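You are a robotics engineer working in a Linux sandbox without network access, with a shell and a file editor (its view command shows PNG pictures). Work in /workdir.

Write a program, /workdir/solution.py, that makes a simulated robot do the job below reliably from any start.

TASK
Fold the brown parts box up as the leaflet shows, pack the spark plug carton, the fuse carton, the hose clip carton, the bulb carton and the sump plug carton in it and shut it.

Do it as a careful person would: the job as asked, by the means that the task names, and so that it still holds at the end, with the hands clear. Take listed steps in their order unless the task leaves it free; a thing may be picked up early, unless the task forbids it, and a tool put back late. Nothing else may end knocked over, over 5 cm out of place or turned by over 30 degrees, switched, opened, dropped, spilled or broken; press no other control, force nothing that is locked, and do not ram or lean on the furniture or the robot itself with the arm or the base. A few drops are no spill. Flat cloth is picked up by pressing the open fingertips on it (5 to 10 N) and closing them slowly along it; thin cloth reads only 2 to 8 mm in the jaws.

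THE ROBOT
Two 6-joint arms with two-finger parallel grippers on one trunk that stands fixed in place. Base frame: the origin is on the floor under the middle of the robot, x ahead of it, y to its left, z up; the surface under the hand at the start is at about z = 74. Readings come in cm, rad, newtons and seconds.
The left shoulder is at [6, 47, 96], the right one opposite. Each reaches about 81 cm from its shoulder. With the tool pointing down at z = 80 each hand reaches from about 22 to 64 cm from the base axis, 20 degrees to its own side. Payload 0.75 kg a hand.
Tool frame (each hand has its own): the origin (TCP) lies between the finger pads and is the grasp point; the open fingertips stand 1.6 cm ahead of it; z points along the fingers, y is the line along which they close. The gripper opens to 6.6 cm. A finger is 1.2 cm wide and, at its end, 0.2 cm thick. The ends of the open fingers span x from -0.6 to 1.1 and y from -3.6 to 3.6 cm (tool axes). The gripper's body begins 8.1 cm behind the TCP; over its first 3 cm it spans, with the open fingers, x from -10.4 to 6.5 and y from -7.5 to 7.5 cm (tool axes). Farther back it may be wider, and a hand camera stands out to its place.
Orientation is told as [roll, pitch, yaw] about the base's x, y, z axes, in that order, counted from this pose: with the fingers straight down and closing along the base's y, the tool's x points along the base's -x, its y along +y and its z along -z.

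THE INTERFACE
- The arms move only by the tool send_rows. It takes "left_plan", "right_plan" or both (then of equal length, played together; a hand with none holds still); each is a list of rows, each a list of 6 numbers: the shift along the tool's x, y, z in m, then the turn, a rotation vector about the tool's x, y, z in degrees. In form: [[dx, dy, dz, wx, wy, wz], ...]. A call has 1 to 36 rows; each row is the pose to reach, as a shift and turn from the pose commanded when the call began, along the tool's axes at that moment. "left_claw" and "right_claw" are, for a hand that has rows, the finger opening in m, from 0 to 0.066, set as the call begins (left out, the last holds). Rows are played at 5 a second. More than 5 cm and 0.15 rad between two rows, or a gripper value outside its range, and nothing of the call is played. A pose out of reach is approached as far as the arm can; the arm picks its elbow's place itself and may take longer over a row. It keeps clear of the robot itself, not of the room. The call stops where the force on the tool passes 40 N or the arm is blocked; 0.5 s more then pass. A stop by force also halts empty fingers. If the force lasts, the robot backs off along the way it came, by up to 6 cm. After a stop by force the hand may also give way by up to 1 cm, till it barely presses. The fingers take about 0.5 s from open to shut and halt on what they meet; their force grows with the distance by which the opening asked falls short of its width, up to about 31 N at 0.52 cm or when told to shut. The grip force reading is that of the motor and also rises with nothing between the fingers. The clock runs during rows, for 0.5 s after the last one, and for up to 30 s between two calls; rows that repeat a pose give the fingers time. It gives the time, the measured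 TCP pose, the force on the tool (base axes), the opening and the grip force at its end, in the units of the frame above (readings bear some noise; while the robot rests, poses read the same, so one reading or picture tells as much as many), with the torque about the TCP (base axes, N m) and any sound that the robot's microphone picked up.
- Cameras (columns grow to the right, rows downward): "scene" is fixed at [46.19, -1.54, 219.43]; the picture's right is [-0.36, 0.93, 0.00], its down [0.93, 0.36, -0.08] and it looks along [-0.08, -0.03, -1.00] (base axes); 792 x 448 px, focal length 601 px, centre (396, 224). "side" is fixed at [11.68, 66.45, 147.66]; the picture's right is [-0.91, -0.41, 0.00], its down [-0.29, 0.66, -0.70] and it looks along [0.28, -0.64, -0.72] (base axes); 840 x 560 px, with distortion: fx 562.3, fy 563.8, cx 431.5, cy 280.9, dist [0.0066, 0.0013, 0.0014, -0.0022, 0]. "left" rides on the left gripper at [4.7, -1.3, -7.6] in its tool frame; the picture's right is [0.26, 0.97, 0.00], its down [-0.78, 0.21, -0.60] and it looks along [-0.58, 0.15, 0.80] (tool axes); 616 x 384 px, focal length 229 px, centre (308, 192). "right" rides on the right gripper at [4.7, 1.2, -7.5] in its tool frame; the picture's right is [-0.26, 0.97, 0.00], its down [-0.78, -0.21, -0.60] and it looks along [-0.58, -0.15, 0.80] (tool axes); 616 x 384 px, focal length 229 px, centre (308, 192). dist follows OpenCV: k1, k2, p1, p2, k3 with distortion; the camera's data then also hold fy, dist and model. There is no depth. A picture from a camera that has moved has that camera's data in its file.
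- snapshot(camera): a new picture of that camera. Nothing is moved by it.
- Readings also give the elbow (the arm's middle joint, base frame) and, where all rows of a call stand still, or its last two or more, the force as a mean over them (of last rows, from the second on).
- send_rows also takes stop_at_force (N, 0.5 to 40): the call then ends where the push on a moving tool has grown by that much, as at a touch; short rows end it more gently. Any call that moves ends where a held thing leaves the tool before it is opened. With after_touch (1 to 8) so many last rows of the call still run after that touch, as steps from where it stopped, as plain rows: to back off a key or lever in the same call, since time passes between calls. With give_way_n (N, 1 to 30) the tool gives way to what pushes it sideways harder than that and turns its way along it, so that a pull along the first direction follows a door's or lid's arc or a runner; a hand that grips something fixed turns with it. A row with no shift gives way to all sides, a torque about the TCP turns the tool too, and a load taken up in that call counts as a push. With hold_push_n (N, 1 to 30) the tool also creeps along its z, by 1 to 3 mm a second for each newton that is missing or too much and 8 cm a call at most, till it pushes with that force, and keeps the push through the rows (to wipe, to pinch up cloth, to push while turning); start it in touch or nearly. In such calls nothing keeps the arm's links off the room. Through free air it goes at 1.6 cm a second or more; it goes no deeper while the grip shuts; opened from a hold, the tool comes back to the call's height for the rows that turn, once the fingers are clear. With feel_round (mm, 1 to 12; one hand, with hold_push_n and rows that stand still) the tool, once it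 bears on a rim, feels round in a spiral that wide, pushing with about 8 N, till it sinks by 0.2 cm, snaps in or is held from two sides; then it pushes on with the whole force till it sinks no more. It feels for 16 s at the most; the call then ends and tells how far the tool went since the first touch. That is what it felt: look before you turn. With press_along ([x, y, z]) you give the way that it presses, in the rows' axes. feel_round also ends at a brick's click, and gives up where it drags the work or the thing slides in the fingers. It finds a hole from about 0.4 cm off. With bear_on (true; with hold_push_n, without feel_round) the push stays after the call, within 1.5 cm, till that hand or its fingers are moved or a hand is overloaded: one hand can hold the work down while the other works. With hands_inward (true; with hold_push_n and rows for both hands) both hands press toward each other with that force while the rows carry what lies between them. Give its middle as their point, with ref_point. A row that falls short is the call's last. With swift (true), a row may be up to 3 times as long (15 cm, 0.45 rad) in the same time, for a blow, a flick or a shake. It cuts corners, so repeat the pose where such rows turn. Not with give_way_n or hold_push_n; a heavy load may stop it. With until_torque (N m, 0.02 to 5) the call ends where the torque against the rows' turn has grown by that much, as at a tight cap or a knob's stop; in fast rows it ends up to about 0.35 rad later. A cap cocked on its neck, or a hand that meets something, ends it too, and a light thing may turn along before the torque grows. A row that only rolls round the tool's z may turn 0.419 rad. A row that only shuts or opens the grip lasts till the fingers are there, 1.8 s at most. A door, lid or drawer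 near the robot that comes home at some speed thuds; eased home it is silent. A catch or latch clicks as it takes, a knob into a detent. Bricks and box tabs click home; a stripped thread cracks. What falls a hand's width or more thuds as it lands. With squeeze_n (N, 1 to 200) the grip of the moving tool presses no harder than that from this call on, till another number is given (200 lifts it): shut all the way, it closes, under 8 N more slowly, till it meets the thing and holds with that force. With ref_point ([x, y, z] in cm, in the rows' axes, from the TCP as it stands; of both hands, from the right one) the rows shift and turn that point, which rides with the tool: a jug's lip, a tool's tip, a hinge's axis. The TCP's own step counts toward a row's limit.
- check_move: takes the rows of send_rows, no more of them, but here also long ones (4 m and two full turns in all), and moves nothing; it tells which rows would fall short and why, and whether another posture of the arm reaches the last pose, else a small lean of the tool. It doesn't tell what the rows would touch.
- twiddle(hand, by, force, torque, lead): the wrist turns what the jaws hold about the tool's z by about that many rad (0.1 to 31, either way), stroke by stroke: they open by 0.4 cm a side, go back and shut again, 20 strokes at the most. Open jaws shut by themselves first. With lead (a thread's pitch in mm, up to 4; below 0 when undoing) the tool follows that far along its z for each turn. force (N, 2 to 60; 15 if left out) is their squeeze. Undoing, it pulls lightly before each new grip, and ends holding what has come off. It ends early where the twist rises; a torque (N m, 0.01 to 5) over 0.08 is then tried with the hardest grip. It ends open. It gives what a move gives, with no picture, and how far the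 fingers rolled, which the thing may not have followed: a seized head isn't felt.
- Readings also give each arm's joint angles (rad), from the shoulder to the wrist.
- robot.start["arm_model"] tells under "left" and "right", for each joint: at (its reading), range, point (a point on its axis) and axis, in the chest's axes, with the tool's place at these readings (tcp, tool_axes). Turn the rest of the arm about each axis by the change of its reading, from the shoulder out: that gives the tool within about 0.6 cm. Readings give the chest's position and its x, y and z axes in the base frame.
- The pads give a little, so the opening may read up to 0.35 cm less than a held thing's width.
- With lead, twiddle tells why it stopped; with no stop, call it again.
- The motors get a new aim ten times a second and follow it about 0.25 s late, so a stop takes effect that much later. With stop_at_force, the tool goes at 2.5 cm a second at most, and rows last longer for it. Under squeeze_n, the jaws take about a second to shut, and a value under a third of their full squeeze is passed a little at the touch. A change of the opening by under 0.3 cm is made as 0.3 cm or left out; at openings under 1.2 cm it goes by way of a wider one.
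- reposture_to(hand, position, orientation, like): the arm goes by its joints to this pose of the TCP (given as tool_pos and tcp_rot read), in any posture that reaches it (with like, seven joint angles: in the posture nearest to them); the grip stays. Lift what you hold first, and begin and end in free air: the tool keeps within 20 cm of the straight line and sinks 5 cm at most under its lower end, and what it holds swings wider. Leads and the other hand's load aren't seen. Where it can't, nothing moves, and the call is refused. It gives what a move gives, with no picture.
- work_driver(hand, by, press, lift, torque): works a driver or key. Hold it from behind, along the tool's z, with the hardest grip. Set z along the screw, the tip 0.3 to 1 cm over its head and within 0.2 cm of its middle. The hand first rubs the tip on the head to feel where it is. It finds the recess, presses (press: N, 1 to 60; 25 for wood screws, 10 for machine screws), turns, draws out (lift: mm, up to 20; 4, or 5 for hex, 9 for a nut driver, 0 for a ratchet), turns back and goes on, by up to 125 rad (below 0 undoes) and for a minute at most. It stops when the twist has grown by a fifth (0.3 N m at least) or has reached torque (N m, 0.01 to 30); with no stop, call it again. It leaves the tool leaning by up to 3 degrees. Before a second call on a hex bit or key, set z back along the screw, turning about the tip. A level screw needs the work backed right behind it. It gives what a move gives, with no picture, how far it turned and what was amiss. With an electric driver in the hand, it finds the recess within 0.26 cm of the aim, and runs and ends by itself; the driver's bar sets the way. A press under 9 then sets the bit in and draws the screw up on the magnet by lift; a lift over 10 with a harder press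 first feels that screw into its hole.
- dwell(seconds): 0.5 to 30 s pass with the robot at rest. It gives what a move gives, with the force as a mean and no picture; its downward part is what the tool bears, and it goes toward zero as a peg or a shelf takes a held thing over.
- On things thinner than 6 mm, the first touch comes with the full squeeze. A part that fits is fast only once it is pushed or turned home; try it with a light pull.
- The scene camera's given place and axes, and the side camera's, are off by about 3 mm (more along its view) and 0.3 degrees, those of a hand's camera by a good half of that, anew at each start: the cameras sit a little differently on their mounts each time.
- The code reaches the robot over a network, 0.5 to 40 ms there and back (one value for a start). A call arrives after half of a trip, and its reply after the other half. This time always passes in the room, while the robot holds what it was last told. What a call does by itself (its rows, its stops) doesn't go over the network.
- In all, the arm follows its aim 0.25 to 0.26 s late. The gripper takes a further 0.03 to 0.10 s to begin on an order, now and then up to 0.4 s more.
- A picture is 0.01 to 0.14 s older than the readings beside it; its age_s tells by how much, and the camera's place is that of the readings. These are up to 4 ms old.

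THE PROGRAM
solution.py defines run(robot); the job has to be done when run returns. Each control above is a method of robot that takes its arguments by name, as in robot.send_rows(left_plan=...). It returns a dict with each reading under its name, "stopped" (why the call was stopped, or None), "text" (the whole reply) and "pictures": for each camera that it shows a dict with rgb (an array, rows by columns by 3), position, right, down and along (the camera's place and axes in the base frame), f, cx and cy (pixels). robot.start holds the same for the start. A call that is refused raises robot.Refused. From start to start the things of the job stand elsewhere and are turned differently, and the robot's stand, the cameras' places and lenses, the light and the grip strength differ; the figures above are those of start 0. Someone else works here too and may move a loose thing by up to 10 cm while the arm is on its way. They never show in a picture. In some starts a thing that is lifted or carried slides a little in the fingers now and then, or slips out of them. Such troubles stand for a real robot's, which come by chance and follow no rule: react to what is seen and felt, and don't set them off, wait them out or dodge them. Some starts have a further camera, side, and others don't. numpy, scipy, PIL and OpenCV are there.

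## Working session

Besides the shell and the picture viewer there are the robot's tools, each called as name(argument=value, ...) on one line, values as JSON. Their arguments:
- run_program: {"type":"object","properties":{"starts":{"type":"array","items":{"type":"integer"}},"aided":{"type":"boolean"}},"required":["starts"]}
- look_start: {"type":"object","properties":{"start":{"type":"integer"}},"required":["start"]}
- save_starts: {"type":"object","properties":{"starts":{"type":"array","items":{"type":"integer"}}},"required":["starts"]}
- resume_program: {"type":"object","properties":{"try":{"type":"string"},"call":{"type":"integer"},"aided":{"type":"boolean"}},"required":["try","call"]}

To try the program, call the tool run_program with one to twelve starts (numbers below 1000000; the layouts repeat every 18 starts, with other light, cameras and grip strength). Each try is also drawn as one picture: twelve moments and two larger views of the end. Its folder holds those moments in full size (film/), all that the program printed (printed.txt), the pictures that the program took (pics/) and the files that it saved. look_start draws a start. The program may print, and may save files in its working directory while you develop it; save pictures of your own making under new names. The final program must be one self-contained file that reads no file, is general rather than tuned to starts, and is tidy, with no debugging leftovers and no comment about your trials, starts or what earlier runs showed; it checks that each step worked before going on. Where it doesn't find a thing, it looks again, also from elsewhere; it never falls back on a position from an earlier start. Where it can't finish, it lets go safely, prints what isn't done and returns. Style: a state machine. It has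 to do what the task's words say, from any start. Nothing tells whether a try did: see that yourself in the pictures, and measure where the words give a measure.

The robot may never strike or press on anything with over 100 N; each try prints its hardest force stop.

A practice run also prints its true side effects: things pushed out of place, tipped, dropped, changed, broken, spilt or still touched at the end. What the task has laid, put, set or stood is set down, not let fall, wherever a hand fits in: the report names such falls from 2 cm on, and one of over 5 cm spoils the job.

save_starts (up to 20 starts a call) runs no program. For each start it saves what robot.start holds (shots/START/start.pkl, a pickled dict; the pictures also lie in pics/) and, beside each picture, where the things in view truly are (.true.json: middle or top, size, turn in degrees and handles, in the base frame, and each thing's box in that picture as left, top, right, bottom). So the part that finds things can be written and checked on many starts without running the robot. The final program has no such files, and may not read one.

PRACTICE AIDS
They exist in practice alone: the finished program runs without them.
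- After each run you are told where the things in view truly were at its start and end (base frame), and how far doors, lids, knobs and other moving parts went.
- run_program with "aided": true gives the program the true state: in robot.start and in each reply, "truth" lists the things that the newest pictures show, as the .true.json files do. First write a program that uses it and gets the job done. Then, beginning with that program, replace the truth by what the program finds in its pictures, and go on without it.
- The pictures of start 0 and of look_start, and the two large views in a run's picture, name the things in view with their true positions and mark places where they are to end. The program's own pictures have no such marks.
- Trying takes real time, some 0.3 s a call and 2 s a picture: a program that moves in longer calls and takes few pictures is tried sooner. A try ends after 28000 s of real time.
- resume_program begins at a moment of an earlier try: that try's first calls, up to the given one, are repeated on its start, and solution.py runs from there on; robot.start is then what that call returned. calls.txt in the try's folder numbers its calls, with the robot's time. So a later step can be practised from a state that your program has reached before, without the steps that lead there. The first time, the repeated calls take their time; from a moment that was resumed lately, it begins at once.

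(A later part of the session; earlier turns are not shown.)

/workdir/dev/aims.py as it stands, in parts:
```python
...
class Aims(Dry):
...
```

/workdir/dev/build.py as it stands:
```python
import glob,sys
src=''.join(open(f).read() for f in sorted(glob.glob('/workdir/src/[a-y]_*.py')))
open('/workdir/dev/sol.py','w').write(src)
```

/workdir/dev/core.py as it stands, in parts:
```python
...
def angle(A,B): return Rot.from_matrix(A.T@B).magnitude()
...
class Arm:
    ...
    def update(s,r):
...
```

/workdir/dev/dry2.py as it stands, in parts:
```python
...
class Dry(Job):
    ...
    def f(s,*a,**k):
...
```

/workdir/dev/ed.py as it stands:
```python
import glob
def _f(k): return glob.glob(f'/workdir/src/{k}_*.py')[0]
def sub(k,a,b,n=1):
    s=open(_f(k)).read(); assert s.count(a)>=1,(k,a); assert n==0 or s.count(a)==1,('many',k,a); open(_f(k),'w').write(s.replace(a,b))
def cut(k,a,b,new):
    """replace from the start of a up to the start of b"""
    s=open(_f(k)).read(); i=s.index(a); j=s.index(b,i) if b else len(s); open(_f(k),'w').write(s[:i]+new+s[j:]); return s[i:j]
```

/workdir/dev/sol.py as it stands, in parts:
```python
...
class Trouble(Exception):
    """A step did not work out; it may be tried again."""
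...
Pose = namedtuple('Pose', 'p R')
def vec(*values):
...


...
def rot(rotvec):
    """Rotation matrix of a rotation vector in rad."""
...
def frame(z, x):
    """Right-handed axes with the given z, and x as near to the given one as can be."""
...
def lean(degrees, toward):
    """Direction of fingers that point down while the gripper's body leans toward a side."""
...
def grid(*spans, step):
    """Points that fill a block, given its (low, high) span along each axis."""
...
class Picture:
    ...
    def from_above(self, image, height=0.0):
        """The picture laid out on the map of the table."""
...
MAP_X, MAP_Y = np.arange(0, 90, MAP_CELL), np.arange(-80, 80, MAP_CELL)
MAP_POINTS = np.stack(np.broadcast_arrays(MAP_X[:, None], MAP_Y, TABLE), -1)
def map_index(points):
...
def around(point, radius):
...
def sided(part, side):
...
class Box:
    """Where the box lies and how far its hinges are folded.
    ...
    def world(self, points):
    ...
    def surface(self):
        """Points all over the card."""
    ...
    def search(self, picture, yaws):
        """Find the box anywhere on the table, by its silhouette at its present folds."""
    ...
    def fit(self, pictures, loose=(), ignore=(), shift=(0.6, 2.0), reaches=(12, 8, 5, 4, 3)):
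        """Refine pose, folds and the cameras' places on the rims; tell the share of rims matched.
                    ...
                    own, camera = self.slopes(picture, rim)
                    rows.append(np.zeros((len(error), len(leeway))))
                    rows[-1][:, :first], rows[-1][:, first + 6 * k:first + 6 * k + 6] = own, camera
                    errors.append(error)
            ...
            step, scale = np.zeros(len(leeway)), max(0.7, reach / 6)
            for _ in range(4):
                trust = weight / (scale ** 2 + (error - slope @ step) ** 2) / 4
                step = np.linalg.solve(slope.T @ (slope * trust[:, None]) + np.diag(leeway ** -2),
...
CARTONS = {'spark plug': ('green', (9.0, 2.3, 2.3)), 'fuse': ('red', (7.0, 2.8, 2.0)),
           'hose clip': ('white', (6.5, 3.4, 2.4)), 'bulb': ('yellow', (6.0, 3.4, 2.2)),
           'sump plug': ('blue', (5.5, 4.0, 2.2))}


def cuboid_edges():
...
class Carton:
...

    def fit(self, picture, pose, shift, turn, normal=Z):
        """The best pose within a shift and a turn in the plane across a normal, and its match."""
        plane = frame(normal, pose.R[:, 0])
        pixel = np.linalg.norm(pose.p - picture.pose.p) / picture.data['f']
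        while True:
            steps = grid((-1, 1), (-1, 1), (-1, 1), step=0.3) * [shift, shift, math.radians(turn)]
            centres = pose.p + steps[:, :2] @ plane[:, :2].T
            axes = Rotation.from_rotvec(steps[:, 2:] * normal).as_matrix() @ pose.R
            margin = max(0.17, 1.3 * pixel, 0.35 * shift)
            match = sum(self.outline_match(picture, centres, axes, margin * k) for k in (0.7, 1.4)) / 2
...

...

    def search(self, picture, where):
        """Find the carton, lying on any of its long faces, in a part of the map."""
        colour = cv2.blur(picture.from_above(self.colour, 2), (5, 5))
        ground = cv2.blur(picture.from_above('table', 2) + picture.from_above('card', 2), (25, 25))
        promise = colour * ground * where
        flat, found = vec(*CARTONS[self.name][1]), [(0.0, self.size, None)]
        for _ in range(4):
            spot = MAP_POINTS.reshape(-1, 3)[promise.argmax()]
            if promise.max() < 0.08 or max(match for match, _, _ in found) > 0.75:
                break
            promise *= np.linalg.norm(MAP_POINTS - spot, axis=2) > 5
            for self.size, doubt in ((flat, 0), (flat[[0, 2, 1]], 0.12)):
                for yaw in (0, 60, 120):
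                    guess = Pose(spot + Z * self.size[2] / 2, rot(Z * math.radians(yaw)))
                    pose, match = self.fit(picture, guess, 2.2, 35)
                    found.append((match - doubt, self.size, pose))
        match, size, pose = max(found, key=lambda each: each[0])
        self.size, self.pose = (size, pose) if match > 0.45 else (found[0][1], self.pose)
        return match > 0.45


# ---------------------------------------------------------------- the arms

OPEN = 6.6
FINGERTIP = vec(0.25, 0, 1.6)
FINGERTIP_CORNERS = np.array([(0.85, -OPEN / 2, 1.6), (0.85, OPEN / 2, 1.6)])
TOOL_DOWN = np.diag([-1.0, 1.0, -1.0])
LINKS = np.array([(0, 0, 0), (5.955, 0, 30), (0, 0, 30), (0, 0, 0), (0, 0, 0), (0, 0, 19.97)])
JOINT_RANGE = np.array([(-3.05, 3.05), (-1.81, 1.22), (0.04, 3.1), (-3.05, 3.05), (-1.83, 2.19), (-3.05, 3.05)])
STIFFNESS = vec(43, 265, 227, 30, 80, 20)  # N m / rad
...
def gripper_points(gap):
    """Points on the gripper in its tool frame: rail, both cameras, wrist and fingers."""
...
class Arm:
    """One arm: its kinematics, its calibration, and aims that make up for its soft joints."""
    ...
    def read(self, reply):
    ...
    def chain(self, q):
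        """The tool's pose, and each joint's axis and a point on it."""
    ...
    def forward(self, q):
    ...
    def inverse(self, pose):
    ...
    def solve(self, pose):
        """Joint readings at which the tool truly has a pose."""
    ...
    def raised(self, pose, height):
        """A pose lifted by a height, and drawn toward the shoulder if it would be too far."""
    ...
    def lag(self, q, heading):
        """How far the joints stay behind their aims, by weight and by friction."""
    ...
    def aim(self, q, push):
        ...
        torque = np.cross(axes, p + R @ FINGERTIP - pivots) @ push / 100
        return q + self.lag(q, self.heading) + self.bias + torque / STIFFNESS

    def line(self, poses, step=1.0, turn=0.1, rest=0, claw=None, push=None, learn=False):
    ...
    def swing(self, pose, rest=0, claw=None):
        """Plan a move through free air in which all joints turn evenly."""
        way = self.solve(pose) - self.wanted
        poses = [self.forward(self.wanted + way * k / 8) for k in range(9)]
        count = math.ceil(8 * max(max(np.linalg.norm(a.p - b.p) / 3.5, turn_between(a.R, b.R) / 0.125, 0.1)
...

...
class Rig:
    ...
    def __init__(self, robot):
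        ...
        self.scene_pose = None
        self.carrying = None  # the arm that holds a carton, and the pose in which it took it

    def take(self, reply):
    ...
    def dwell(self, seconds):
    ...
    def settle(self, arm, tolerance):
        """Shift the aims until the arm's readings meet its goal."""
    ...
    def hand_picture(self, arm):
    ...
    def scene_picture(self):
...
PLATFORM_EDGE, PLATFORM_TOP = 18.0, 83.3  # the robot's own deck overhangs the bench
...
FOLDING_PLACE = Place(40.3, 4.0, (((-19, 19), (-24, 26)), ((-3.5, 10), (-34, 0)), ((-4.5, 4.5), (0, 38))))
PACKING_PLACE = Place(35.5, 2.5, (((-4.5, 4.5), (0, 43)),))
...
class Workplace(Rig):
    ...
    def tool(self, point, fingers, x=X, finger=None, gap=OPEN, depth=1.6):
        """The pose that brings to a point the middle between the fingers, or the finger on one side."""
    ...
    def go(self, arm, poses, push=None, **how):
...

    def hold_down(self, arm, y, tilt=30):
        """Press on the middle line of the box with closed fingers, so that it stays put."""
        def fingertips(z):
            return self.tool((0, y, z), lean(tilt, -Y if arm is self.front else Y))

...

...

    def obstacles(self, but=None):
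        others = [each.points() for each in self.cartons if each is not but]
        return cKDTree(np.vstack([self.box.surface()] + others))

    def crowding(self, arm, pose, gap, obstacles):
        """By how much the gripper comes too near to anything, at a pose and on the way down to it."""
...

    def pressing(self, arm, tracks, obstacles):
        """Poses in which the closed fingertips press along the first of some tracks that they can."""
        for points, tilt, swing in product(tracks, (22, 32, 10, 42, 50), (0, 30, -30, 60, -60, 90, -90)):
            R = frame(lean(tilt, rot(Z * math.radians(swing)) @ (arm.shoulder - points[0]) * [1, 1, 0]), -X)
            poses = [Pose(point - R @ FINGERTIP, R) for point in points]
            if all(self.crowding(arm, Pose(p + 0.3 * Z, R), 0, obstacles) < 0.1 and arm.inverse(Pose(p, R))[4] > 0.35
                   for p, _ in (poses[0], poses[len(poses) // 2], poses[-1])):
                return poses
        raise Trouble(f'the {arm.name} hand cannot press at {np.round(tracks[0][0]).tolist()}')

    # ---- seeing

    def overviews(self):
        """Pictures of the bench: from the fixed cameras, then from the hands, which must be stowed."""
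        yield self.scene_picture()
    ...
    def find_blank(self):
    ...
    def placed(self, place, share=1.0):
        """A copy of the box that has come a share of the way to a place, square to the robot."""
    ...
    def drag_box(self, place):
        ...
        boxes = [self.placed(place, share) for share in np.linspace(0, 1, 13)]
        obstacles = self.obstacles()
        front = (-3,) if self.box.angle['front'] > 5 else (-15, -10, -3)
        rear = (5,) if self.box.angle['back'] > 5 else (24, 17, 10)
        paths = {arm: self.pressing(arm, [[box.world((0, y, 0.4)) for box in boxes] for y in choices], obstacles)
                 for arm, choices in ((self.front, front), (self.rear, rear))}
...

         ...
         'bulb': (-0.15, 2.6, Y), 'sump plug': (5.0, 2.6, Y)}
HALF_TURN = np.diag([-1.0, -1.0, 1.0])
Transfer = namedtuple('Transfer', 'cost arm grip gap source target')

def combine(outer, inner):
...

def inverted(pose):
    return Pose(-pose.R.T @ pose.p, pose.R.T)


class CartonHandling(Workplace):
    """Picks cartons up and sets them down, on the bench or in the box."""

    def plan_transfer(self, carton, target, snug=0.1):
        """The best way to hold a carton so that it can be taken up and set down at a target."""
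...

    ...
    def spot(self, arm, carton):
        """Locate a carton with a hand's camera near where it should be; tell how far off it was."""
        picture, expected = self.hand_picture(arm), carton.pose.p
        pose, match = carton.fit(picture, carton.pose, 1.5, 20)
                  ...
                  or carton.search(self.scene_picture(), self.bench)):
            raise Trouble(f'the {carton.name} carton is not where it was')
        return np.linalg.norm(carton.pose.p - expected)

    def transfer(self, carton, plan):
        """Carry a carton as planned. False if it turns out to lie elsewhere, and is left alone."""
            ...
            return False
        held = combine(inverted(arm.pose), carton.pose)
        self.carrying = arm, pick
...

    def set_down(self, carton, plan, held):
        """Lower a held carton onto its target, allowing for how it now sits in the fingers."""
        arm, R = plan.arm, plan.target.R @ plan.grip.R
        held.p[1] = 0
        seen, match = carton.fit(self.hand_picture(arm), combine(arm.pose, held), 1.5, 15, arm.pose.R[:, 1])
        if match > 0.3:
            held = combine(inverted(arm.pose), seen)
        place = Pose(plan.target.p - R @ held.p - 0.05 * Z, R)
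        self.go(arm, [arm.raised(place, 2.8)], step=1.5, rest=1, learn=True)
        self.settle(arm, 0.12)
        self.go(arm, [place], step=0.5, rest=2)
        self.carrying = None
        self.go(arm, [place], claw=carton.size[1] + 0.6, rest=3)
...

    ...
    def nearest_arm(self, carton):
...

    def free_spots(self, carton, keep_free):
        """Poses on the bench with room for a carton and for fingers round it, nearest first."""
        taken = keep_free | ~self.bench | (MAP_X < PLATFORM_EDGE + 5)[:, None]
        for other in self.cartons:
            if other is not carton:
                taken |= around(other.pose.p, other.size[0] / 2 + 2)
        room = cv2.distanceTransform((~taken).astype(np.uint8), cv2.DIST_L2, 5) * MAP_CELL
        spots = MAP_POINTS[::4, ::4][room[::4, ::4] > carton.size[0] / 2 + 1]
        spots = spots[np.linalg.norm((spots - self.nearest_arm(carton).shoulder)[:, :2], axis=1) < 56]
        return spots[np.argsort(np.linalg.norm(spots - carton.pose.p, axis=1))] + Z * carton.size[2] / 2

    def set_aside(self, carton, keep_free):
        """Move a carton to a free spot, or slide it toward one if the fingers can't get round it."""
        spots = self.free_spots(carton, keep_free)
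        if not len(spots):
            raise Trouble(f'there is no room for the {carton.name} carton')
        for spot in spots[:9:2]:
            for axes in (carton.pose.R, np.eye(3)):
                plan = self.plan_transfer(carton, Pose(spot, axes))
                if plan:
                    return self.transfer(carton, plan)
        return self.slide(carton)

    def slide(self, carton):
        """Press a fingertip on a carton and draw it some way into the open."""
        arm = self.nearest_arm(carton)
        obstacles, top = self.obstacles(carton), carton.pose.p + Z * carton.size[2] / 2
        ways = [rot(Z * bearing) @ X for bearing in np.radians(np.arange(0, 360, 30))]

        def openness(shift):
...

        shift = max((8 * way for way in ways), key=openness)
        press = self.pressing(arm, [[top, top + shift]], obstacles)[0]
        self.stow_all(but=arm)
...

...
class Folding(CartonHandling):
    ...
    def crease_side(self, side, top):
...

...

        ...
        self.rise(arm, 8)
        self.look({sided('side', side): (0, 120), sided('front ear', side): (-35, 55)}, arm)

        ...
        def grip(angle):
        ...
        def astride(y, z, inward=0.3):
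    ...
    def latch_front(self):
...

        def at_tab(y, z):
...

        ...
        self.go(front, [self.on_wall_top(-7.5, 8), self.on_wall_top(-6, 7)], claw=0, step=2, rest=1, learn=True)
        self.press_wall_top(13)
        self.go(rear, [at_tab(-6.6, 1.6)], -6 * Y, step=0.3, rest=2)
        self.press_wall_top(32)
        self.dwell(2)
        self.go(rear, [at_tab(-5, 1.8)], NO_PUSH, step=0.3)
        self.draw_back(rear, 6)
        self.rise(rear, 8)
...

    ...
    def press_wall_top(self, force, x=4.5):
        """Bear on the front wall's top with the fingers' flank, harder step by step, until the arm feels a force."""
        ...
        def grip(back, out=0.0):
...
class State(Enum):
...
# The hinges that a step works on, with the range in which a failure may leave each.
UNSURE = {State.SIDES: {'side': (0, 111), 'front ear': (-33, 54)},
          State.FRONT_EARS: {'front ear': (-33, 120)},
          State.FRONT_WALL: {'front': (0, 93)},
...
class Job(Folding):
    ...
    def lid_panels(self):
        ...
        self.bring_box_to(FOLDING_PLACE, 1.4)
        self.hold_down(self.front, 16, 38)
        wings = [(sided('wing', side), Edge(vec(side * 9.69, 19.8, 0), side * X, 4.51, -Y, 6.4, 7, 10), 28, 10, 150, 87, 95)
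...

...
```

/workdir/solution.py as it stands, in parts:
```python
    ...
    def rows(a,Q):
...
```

```bash
cd /workdir/dev; cp -r ../src /tmp/src_068; python - <<'E'
from ed import *
# 1 latch, clamp
sub('f','''        self.press_wall_top(13)
        self.go(rear, [at_tab(-6.6, 1.6)], -6 * Y, step=0.3, rest=2)
        self.press_wall_top(32)
        self.dwell(2)
''','''        self.press_wall_top(32)
        self.go(rear, [at_tab(-6.6, 1.6)], -4 * Y, step=0.3, rest=2)
        self.dwell(2)
''')
sub('f','''        for _ in range(4):
            self.go(arm, [astride(-6.9, 1.0)]''','''        for _ in range(7):
            self.go(arm, [astride(-6.9, 1.0)]''')
# 2 aims
sub('c','''        return q + self.lag(q, self.heading) + self.bias + torque / STIFFNESS
''','''        aims = q + self.lag(q, self.heading) + self.bias + torque / STIFFNESS
        return aims.clip(JOINT_RANGE[:, 0] + 0.012, JOINT_RANGE[:, 1] - 0.012)
''')
sub('c','''        way = self.solve(pose) - self.wanted
''','''        followed = self.q + self.lag(self.q, self.heading)
        if not self.push.any() and np.linalg.norm(self.forward(followed).p - self.forward(self.sent).p) > 1.1:
            self.sent = followed  # the robot has cut an aim short
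        way = self.solve(pose) - self.wanted
''')
sub('g','self.hold_down(self.front, 16, 38)','self.hold_down(self.front, 16, 46)')
# 3 pressing
sub('d','''    def obstacles(self, but=None):
        others = [each.points() for each in self.cartons if each is not but]
        return cKDTree(np.vstack([self.box.surface()] + others))
''','''    def obstacles(self, but=None, box=None):
        others = [each.points() for each in self.cartons if each is not but]
        return cKDTree(np.vstack([(box or self.box).surface()] + others))
''')
cut('d','    def pressing(','    # ---- seeing','''    def pressing(self, arm, tracks, obstacles):
        """Poses in which the closed fingertips press along the first of some tracks that they can.

        The obstacles are given for the beginning, the middle and the end of the way.
        """
        for points, tilt, swing in product(tracks, (22, 32, 10, 42, 50), (0, 30, -30, 60, -60, 90, -90)):
            R = frame(lean(tilt, rot(Z * math.radians(swing)) @ (arm.shoulder - points[0]) * [1, 1, 0]), -X)
            poses = [Pose(point - R @ FINGERTIP, R) for point in points]
            if all(self.crowding(arm, Pose(p + 0.3 * Z, R), 0, near) < 0.1 and arm.inverse(Pose(p, R))[4] > 0.35
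                   for (p, _), near in zip((poses[0], poses[len(poses) // 2], poses[-1]), obstacles)):
                return poses
        raise Trouble(f'the {arm.name} hand cannot press at {np.round(tracks[0][0]).tolist()}')

''')
sub('d','''        obstacles = self.obstacles()
        front = (-3,) if self.box.angle['front'] > 5 else (-15, -10, -3)
        rear = (5,) if self.box.angle['back'] > 5 else (24, 17, 10)
''','''        obstacles = [self.obstacles(box=box) for box in boxes[::6]]
        front = (-3, 0, 3) if self.box.angle['front'] > 5 else (-15, -10, -3)
        front, rear = ((-3,), (5,)) if self.box.angle['back'] > 5 else (front, (24, 17, 10))
''')
sub('e','self.pressing(arm, [[top, top + shift]], obstacles)[0]','self.pressing(arm, [[top, top + shift]], [obstacles] * 3)[0]')
# 4 free spots
cut('e','    def free_spots(','    def slide(','''    def free_spots(self, carton, keep_free):
        """Poses on the bench with room for a carton and for fingers round it, the best first."""
        barred = keep_free | ~self.bench | (MAP_X < PLATFORM_EDGE + 5)[:, None]
        others = cKDTree(np.vstack([each.points()[:, :2] for each in self.cartons if each is not carton]))
        spots = MAP_POINTS[::4, ::4].reshape(-1, 3) + Z * carton.size[2] / 2
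        spots = spots[np.linalg.norm((spots - self.nearest_arm(carton).shoulder)[:, :2], axis=1) < 56]
        with_margin = grid(*zip(-carton.size / 2 - 1, carton.size / 2 + 1), step=1.5)
        rated = []
        for axes in (carton.pose.R, np.eye(3), frame(Z, Y)):
            covered = spots[:, None] + with_margin @ axes.T
            clearance = others.query(covered[..., :2])[0].min(1)
            cost = np.linalg.norm(spots - carton.pose.p, axis=1) + 10 * (2.4 - clearance).clip(0)
            rated += [(cost[k], Pose(spots[k], axes))
                      for k in np.flatnonzero((clearance > 0.8) & ~barred[map_index(covered)].any(1))]
        poses = []
        for _, pose in sorted(rated, key=lambda each: each[0]):
            if len(poses) < 12 and all(each.R is not pose.R or np.linalg.norm(each.p - pose.p) > 4.5 for each in poses):
                poses.append(pose)
        return poses

    def set_aside(self, carton, keep_free):
        """Move a carton to a free spot, or slide it into the open if the fingers can't get round it."""
        for spot in self.free_spots(carton, keep_free):
            plan = self.plan_transfer(carton, spot)
            if plan:
                return self.transfer(carton, plan)
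        return self.slide(carton)

''')
# 7 slide
sub('e','''draw it some way into the open."""''','''draw it some way into the open, along its length lest it roll."""''')
sub('e','''ways = [rot(Z * bearing) @ X for bearing in np.radians(np.arange(0, 360, 30))]''',
 '''ways = [rot(Z * turn) @ carton.pose.R[:, 0] for turn in np.radians((0, 30, 150, 180, 210, 330))]''')
# 5 search
cut('b','    def search(self, picture, where):',None,'''    def search(self, picture, where):
        """Find the carton near its last pose, or else lying on any long face in a part of the map."""
        colour = cv2.blur(picture.from_above(self.colour, 2), (5, 5))
        ground = cv2.blur(picture.from_above('table', 2) + picture.from_above('card', 2), (25, 25))
        promise = colour * ground * where
        flat, before = vec(*CARTONS[self.name][1]), self.size
        pose, match = self.fit(picture, self.pose, 1.5, 20) if self.pose else (None, 0.0)
        found = [(match + 0.03, before, pose)]
        for _ in range(4):
            spot = MAP_POINTS.reshape(-1, 3)[promise.argmax()]
            if promise.max() < 0.08 or max(match for match, _, _ in found) > 0.75:
                break
            promise *= np.linalg.norm(MAP_POINTS - spot, axis=2) > 5
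            for self.size, yaw in product((flat, flat[[0, 2, 1]]), (0, 60, 120)):
                guess = Pose(spot + Z * self.size[2] / 2, rot(Z * math.radians(yaw)))
                pose, match = self.fit(picture, guess, 2.2, 35)
                doubt = 0.08 * (self.size[2] != flat[2]) + 0.06 * (self.size[2] != before[2])
                found.append((match - doubt, self.size, pose))
        match, size, pose = max(found, key=lambda each: each[0])
        if match < 0.45:
            self.size = before
            return False
        turned = self.pose and pose.R[:, 0] @ self.pose.R[:, 0] < 0
        self.size, self.pose = size, Pose(pose.p, pose.R @ HALF_TURN if turned else pose.R)
        return True


''')
sub('e','HALF_TURN = np.diag([-1.0, -1.0, 1.0])\n','')
sub('b',"'sump plug': ('blue', (5.5, 4.0, 2.2))}\n","'sump plug': ('blue', (5.5, 4.0, 2.2))}\nHALF_TURN = np.diag([-1.0, -1.0, 1.0])\n")
sub('b','''    def fit(self, picture, pose, shift, turn, normal=Z):
        """The best pose within a shift and a turn in the plane across a normal, and its match."""
        plane = frame(normal, pose.R[:, 0])
''','''    def fit(self, picture, pose, shift, turn):
        """The best level pose within a shift and a turn of a given one, and its match."""
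''')
sub('b','''            centres = pose.p + steps[:, :2] @ plane[:, :2].T
            axes = Rotation.from_rotvec(steps[:, 2:] * normal).as_matrix() @ pose.R
''','''            centres = pose.p + steps[:, :2] @ pose.R[:, :2].T
            axes = Rotation.from_rotvec(steps[:, 2:] * Z).as_matrix() @ pose.R
''')
cut('e','        picture, expected = self.hand_picture(arm), carton.pose.p','            raise Trouble(f\'the {carton.name} carton is not where','''        expected = carton.pose.p
        if not (carton.search(self.hand_picture(arm), self.bench & around(expected, 13))
                or carton.search(self.scene_picture(), self.bench)):
''')
# 6 set down
cut('e','    def set_down(','        self.carrying = None\n        self.go(arm, [place], claw','''    def set_down(self, carton, plan, held):
        """Lower a held carton onto its target by feel, since it may have slid down in the fingers."""
        arm, R = plan.arm, plan.target.R @ plan.grip.R
        nominal = Pose(plan.target.p - R @ (held * [1, 0, 1]), R)
        self.go(arm, [arm.raised(nominal, 2.8)], step=1.5, rest=1, learn=True)
        self.settle(arm, 0.12)
        for height in (1.3, 0.95, 0.6, 0.25, -0.1):
            place = arm.raised(nominal, height)
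            self.go(arm, [place], step=0.5, rest=1)
            if arm.force[2] > 4.5:
                break
''')
sub('e','held = combine(inverted(arm.pose), carton.pose)','held = (carton.pose.p - arm.pose.p) @ arm.pose.R')
cut('e','def inverted(pose):','class CartonHandling','')
# 8
sub('f',"sided('front ear', side): (-35, 55)}","sided('front ear', side): (-50, 55)}")
sub('g',"'front ear': (-33, 54)}","'front ear': (-51, 54)}")
sub('g',"{'front ear': (-33, 120)}","{'front ear': (-51, 120)}")
E
python build.py; grep -n "inverted" sol.py; python dry2.py 0 3 8 13 17
```

```text
start 3
   front_wall t 112 apart 1.8 low 1.5 plat 6.0 leaf 49.9 q1 1.15 cart 4.0 
        low front_wall:1809 latch_front:1572 row 1/4
   lid_panels t 125 apart 2.7 low 1.1 plat 1.9 leaf 55.6 q1 1.10 cart 6.1 
        low lid_panels:1830 hold_down:920 row 3/5
The box is folded, packed and shut.
  t 988 calls 520 pics 117 cpu 21 ['spark plug:l:0.3', 'fuse:l:0.2', 'hose clip:l:0.2', 'bulb:r:0.2', 'spark plug:l:1.5', 'fuse:l:2.2', 'hose clip:l:1.0', 'bulb:r:1.1', 'sump plug:r:1.4']
start 8
   front_wall t 112 apart 1.8 low 1.5 plat 6.0 leaf 49.9 q1 1.15 cart 6.4 
        low front_wall:1809 latch_front:1572 row 1/4
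   lid_panels t 125 apart 2.7 low 1.1 plat 1.9 leaf 55.6 q1 1.10 cart 3.7 
        low lid_panels:1830 hold_down:920 row 3/5
The box is folded, packed and shut.
  t 930 calls 482 pics 113 cpu 18 ['hose clip:l:0.2', 'sump plug:r:0.3', 'spark plug:l:1.6', 'fuse:l:2.2', 'hose clip:l:1.0', 'bulb:r:1.2', 'sump plug:r:1.5']
start 13
   sides t 229 apart 3.6 low 3.4 plat 0.9 leaf 59.1 q1 0.96 cart 2.9 
        plat sides:1783 bring_box_to:1299 clear_room:1294 set_aside:1253 slide:1280 row 0/13
   front_wall t 112 apart 1.8 low 1.5 plat 6.0 leaf 49.9 q1 1.15 cart 4.5 
        low front_wall:1809 latch_front:1572 row 1/4
   lid_panels t 125 apart 2.7 low 1.1 plat 1.9 leaf 55.6 q1 1.10 cart 99.0 
        low lid_panels:1830 hold_down:920 row 3/5
The box is folded, packed and shut.
  t 975 calls 520 pics 121 cpu 27 ['fuse:l:0.1', 'SLIDE hose clip', 'SLIDE hose clip', 'hose clip:l:0.2', 'SLIDE spark plug', 'SLIDE spark plug', 'spark plug:l:2.1', 'fuse:l:2.2', 'hose clip:l:1.0', 'bulb:r:1.3', 'sump plug:r:1.4']
start 17
   front_wall t 112 apart 1.8 low 1.5 plat 6.0 leaf 49.9 q1 1.15 cart 4.0 
        low front_wall:1809 latch_front:1572 row 1/4
   lid_panels t 125 apart 2.7 low 1.1 plat 1.9 leaf 55.6 q1 1.10 cart 3.6 
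        low lid_panels:1830 hold_down:920 row 3/5
The box is folded, packed and shut.
  t 964 calls 500 pics 115 cpu 19 ['spark plug:l:0.1', 'fuse:l:0.2', 'hose clip:l:0.3', 'spark plug:l:4.6', 'fuse:l:2.8', 'hose clip:l:1.1', 'bulb:r:2.1', 'sump plug:r:1.5']
```

```bash
cd /workdir/dev; cat > t_hold.py <<'E'
from aims import *
g=Aims(0); g.find_blank(); g.box=Box(vec(40.3,4,74),math.pi)
g.box.angle.update({'near side':90,'far side':90,'near back ear':85,'far back ear':85,'front':90,'top':90,'inner':90,'near front ear':90,'far front ear':90})
A=g.front
for by in (3,4,5,6):
  for hy in (14,15,16):
    o=[]
    for tilt in (34,38,42,46):
        g.box.centre=vec(41,by,74); S=g.box.surface(); S=S[S[:,2]>74.5]
        P=g.tool((0,hy,0.4),lean(tilt,-Y)); q=A.inverse(P); G=P.p+gripper_points(0)@P.R.T
        o.append('   --   ' if q is None else '%.2f/%.2f low %.1f card %.1f'%(q[1],q[2],G[gripper_points(0)[:,2]<-7,2].min()-74,cdist(G,S).min()))
    print(by,hy,o)
E
python t_hold.py
```

```text
3 14 ['1.15/0.78 low 3.5 card 1.3', '1.12/0.87 low 2.7 card 1.1', '1.10/0.95 low 1.9 card 1.1', '1.09/1.01 low 1.1 card 0.8']
3 15 ['1.20/0.68 low 3.5 card 1.4', '1.16/0.79 low 2.7 card 0.8', '1.13/0.88 low 1.9 card 0.3', '1.12/0.95 low 1.1 card 0.6']
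3 16 ['1.26/0.55 low 3.5 card 2.0', '1.21/0.70 low 2.7 card 1.4', '1.17/0.80 low 1.9 card 0.8', '1.16/0.87 low 1.1 card 0.4']
4 14 ['1.11/0.86 low 3.5 card 1.3', '1.08/0.95 low 2.7 card 1.1', '1.07/1.02 low 1.9 card 1.1', '1.06/1.07 low 1.1 card 0.8']
4 15 ['1.15/0.78 low 3.5 card 1.4', '1.12/0.87 low 2.7 card 0.8', '1.10/0.95 low 1.9 card 0.3', '1.09/1.01 low 1.1 card 0.6']
4 16 ['1.20/0.68 low 3.5 card 2.0', '1.16/0.79 low 2.7 card 1.4', '1.13/0.88 low 1.9 card 0.8', '1.12/0.95 low 1.1 card 0.4']
5 14 ['1.07/0.94 low 3.5 card 1.3', '1.05/1.01 low 2.7 card 1.1', '1.04/1.08 low 1.9 card 1.1', '1.03/1.13 low 1.1 card 0.8']
5 15 ['1.11/0.86 low 3.5 card 1.4', '1.08/0.95 low 2.7 card 0.8', '1.07/1.02 low 1.9 card 0.3', '1.06/1.07 low 1.1 card 0.6']
5 16 ['1.15/0.78 low 3.5 card 2.0', '1.12/0.87 low 2.7 card 1.4', '1.10/0.95 low 1.9 card 0.8', '1.09/1.01 low 1.1 card 0.4']
6 14 ['1.04/1.01 low 3.5 card 1.3', '1.02/1.08 low 2.7 card 1.1', '1.01/1.13 low 1.9 card 1.1', '1.01/1.18 low 1.1 card 0.8']
6 15 ['1.07/0.94 low 3.5 card 1.4', '1.05/1.01 low 2.7 card 0.8', '1.04/1.08 low 1.9 card 0.3', '1.03/1.13 low 1.1 card 0.6']
6 16 ['1.11/0.86 low 3.5 card 2.0', '1.08/0.95 low 2.7 card 1.4', '1.07/1.02 low 1.9 card 0.8', '1.06/1.07 low 1.1 card 0.4']
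```

```bash
cd /workdir/dev; cat > t_hold.py <<'E'
from aims import *
g=Aims(0); g.find_blank(); g.box=Box(vec(40.3,4,74),math.pi)
A=g.front
Ss=[]
for ear in (80,100):
    g.box.angle.update({'near side':90,'far side':90,'near back ear':ear,'far back ear':ear,'front':90,'top':90,'inner':90,'near front ear':90,'far front ear':90})
    g.box.centre=vec(41,3,74); S=g.box.surface(); Ss.append(S[S[:,2]>74.5])
S=cKDTree(np.vstack(Ss))
for k in (0,0.15,0.3,0.45):
  for r in (-0.3,0,0.3):
    o=[]
    for tilt in (30,34,38):
        P=g.tool((0,16,0.4),lean(tilt,-Y+k*X),X+r*Y); q=A.inverse(P); G=P.p+gripper_points(0)@P.R.T
        o.append('   --   ' if q is None else '%.2f/%.2f low %.1f card %.1f'%(q[1],q[2],G[gripper_points(0)[:,2]<-7,2].min()-74,S.query(G)[0].min()))
    print(k,r,o)
E
python t_hold.py
```

```text
0 -0.3 ['   --   ', '1.26/0.55 low 3.4 card 0.5', '1.21/0.69 low 2.6 card 0.5']
0 0 ['   --   ', '1.26/0.55 low 3.5 card 1.7', '1.21/0.70 low 2.7 card 1.1']
0 0.3 ['1.39/0.25 low 4.2 card 1.0', '1.26/0.56 low 3.4 card 1.1', '1.20/0.70 low 2.6 card 0.6']
0.15 -0.3 ['1.27/0.51 low 4.2 card 0.8', '1.19/0.69 low 3.4 card 0.2', '1.15/0.82 low 2.6 card 0.2']
0.15 0 ['1.26/0.52 low 4.2 card 2.1', '1.19/0.70 low 3.4 card 1.7', '1.15/0.82 low 2.6 card 1.1']
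0.15 0.3 ['1.26/0.53 low 4.2 card 0.3', '1.19/0.70 low 3.4 card 0.5', '1.14/0.82 low 2.6 card 0.6']
0.3 -0.3 ['1.22/0.61 low 4.3 card 0.8', '1.15/0.77 low 3.5 card 0.6', '1.11/0.89 low 2.7 card 0.3']
0.3 0 ['1.21/0.62 low 4.2 card 1.6', '1.15/0.78 low 3.4 card 1.3', '1.11/0.89 low 2.6 card 1.1']
0.3 0.3 ['1.21/0.63 low 4.3 card 0.1', '1.15/0.78 low 3.5 card 0.3', '1.11/0.90 low 2.7 card 0.5']
0.45 -0.3 ['1.19/0.66 low 4.5 card 1.1', '1.13/0.81 low 3.7 card 0.7', '1.09/0.93 low 2.9 card 0.3']
0.45 0 ['1.19/0.67 low 4.2 card 1.0', '1.13/0.82 low 3.4 card 0.8', '1.09/0.93 low 2.6 card 0.5']
0.45 0.3 ['1.19/0.67 low 4.2 card 0.2', '1.13/0.82 low 3.4 card 0.2', '1.09/0.93 low 2.6 card 0.1']
```

```bash
cd /workdir/dev; python - <<'E'
from ed import *
sub('g','self.hold_down(self.front, 16, 46)','self.hold_down(self.front, 16, 38, 0.3)')
sub('d','def hold_down(self, arm, y, tilt=30):','def hold_down(self, arm, y, tilt=30, aside=0.0):')
sub('d','lean(tilt, -Y if arm is self.front else Y))','lean(tilt, aside * X + (-Y if arm is self.front else Y)))')
E
python build.py
cat > corners.py <<'E'
"""each state from the corners of the box's tolerance"""
from aims import *
import sol
from multiprocessing import Pool
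raw=Arm.aim
over=[0,None]
def aim(s,q,push):
    a=raw(s,q,push); (p,R),axes,pivots=s.chain(q); t=np.cross(axes,p+R@FINGERTIP-pivots)@push/100
    u=q+s.lag(q,s.heading)+t/STIFFNESS; d=abs(u-a)
    if d.max()>over[0]: over[:]=d.max(),(int(d.argmax()),[f.name for f in traceback.extract_stack()[:-1] if 'sol.py' in f.filename and f.name not in('run','go','play','<listcomp>')][-2:])
    return a
Arm.aim=aim
class C(Aims):
    def send(s,arms,rows,options):
        for a,q in zip(arms,rows[-1]): a.sent=q
        return len(rows)
    def bring_box_to(s,*a,**k): pass
def snapshots():
    g=C(0); S={}
    st=State.SURVEY
    while st is not State.DONE:
        S[st]=copy.deepcopy({k:v for k,v in g.__dict__.items() if k!='robot'})
        if st is State.SIDES: g.box=g.placed(FOLDING_PLACE)
        if st is State.BACK_WALL: g.box=g.placed(PACKING_PLACE)
        if st is State.PACK: st=State.SHUT; continue
        st=getattr(Job,st.name.lower())(g)
    return S
S=snapshots()
def one(a):
    st,dx,dy,dyaw,at=a
    g=C(0); g.__dict__.update(copy.deepcopy(S[st])); over[:]=0,None
    b=g.box=g.placed(PACKING_PLACE if st in(State.BACK_WALL,State.SHUT) else FOLDING_PLACE)
    P=b.world(at*Y); b.yaw+=math.radians(dyaw); b.centre=b.centre+P-b.world(at*Y)+vec(dx,dy*b.mirror,0)
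    try: getattr(Job,st.name.lower())(g); r='' if over[0]<0.01 else 'over %.3f %s'%tuple(over)
    except Trouble as e: r='FAIL '+str(e)+str([f.name for f in traceback.extract_tb(e.__traceback__)][2:5])
    return a,r
if __name__=='__main__':
    jobs=[]
    for spec in sys.argv[1:]:
        n,dx,dy,dyaw,at=spec.split(','); jobs+=[(State[n],a*float(dx),b*float(dy),c*float(dyaw),float(at)) for a in(-1,1) for b in(-1,1) for c in(-1,1)]+[(State[n],0,0,0,0)]
    for a,r in Pool(2).map(one,jobs):
        if r: print(a[0].name,a[1:4],r)
E
python corners.py SIDES,0.9,2,2.9,0 FRONT_EARS,1.6,3.6,5.2,0 FRONT_WALL,1.6,3.6,5.2,0 BACK_EARS,2,4.4,6.3,0 LID_PANELS,1.1,1.5,3.4,19.8 BACK_WALL,0.9,2,2.9,0 SHUT,2,3,8,0
```

```text
FRONT_EARS (1.6, -3.6, -5.2) FAIL the left arm cannot reach [49.0, 4.0, 79.0]['overbend', 'turn_front_ear', 'go']
FRONT_EARS (1.6, -3.6, 5.2) FAIL the left arm cannot reach [49.0, 5.0, 79.0]['overbend', 'turn_front_ear', 'go']
FRONT_WALL (-1.6, 3.6, -5.2) over 0.019 (1, ['front_wall', 'latch_front'])
FRONT_WALL (-1.6, 3.6, 5.2) FAIL the right arm cannot reach [44.0, 12.0, 76.0]['latch_front', 'go', 'plan']
FRONT_WALL (1.6, 3.6, -5.2) FAIL the right arm cannot reach [48.0, 11.0, 76.0]['latch_front', 'go', 'plan']
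FRONT_WALL (1.6, 3.6, 5.2) FAIL the right arm cannot reach [48.0, 10.0, 76.0]['latch_front', 'go', 'plan']
BACK_EARS (2.0, 4.4, 6.3) FAIL the right arm cannot reach [57.0, 1.0, 79.0]['overbend', 'sweep_back_ear', 'reach']
LID_PANELS (1.1, -1.5, -3.4) over 0.018 (1, ['pry', 'press'])
LID_PANELS (1.1, 1.5, 3.4) FAIL the right arm cannot reach [54.0, -14.0, 77.0]['start_panel', 'pry', 'reach']
```

```bash
cd /workdir/dev; python - <<'E'
import re,glob,numpy as np
R=[];ST=[]
for r in sorted(glob.glob('/workdir/runs/06[57]_start*/out.txt')):
    L=open(r).read().split('\n'); state=''
    for i,l in enumerate(L):
        if re.match(r'[a-z_]+ @',l): state=l.split()[0]
        if 'drag_box' in l:
            ls=[x for x in L[i+1:i+3] if 'look@' in x]
            if len(ls)==2:
                v=[re.search(r'box \[([^\]]*)\] ([-\d.]+)',x) for x in ls]
                P=[np.array([*map(float,m[1].split()),(float(m[2])+90)%180-90]) for m in v]
                mirror=-1 if np.cos(np.radians(float(v[1][2])))>0 else 1
                g=np.array([35.5,2.5*mirror,0] if state=='back_wall' else [40.3,4*mirror,0])
                R.append(P[1]-g); 
                if state not in('sides','back_wall'): print(r[14:26],state,(P[0]-g).round(1),(P[1]-g).round(1))
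R=np.array(R); print(len(R),np.percentile(abs(R),[50,90,100],axis=0).round(2))
E
python corners.py FRONT_EARS,1.3,2.4,5,0 FRONT_WALL,1.3,2.2,4,0 BACK_EARS,1.8,3,5,0 LID_PANELS,0.9,1.2,3,19.8
```

```text
065_start0/o lid_panels [ 1.5 -0.6 -0.2] [0.2 0.1 0.1]
065_start2/o lid_panels [1.5 0.8 2.1] [-0.  -0.2  0.6]
065_start4/o lid_panels [ 1.9 -0.  -0.2] [ 0.1  0.1 -0.2]
067_start10/ back_ears [ 1.1  0.8 12.2] [-0.2 -0.9  5.5]
067_start10/ lid_panels [-0.1 -1.   5.6] [ 0.5  0.6 -1.4]
067_start11/ back_ears [0.6 1.2 6.4] [ 0.1 -0.7  0.6]
067_start12/ back_ears [ 1.8  1.5 10.8] [-0.  -0.6  2.7]
067_start14/ back_ears [2.1 1.4 7.3] [ 0.1 -0.   2.2]
067_start15/ back_ears [ 1.7  1.5 11.3] [-0.1 -0.6  4. ]
067_start15/ lid_panels [ 0.1 -0.8  4.1] [ 0.6  0.5 -2.1]
067_start16/ back_ears [1.4 1.  9.3] [-0.2 -0.7  2.5]
067_start17/ back_ears [  1.8  -1.6 -12.9] [-0.   0.5 -6.2]
067_start17/ lid_panels [ 0.1  0.7 -6.4] [ 0.6 -0.5 -0.3]
067_start3/o back_ears [ 1.1  0.8 13.2] [-0.  -1.   6.8]
067_start3/o back_ears [-0.  -1.   6.8] [ 0.5  0.6 -0.8]
067_start6/o back_ears [2.1 1.7 8.1] [ 0.2 -0.6  2.1]
067_start7/o back_ears [ 0.2 -1.8 -8.8] [ 0.   0.6 -1.1]
067_start8/o back_ears [1.2 1.4 9.4] [-0.  -0.7  2.4]
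067_start8/o lid_panels [ 1.2  1.3 11.2] [-0.3 -0.5  3.5]
61 [[0.32 0.25 0.8 ]
 [0.81 0.68 3.7 ]
 [1.8  0.99 8.5 ]]
FRONT_EARS (1.3, -2.4, -5.0) FAIL the left arm cannot reach [49.0, 5.0, 79.0]['overbend', 'turn_front_ear', 'go']
FRONT_WALL (-1.3, 2.2, 4.0) FAIL the right arm cannot reach [45.0, 12.0, 76.0]['latch_front', 'go', 'plan']
FRONT_WALL (1.3, 2.2, -4.0) FAIL the right arm cannot reach [48.0, 11.0, 76.0]['latch_front', 'go', 'plan']
FRONT_WALL (1.3, 2.2, 4.0) FAIL the right arm cannot reach [47.0, 10.0, 76.0]['latch_front', 'go', 'plan']
BACK_EARS (1.8, 3.0, 5.0) FAIL the right arm cannot reach [58.0, -0.0, 77.0]['overbend', 'sweep_back_ear', 'reach']
```

```bash
cd /workdir/dev; python corners.py FRONT_EARS,1.2,1.6,4,0 FRONT_WALL,1.2,1.6,4,0 FRONT_WALL,1.1,1.3,3.5,0 BACK_EARS,1.5,2,5,0
```

```text
FRONT_EARS (1.2, -1.6, -4.0) FAIL the left arm cannot reach [50.0, 5.0, 79.0]['overbend', 'turn_front_ear', 'go']
FRONT_WALL (-1.2, 1.6, 4.0) over 0.012 (1, ['front_wall', 'latch_front'])
FRONT_WALL (1.2, 1.6, -4.0) FAIL the right arm cannot reach [48.0, 11.0, 76.0]['latch_front', 'go', 'plan']
FRONT_WALL (1.2, 1.6, 4.0) FAIL the right arm cannot reach [47.0, 10.0, 76.0]['latch_front', 'go', 'plan']
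FRONT_WALL (1.1, 1.3, -3.5) over 0.027 (1, ['front_wall', 'latch_front'])
FRONT_WALL (1.1, 1.3, 3.5) FAIL the right arm cannot reach [47.0, 10.0, 76.0]['latch_front', 'go', 'plan']
```

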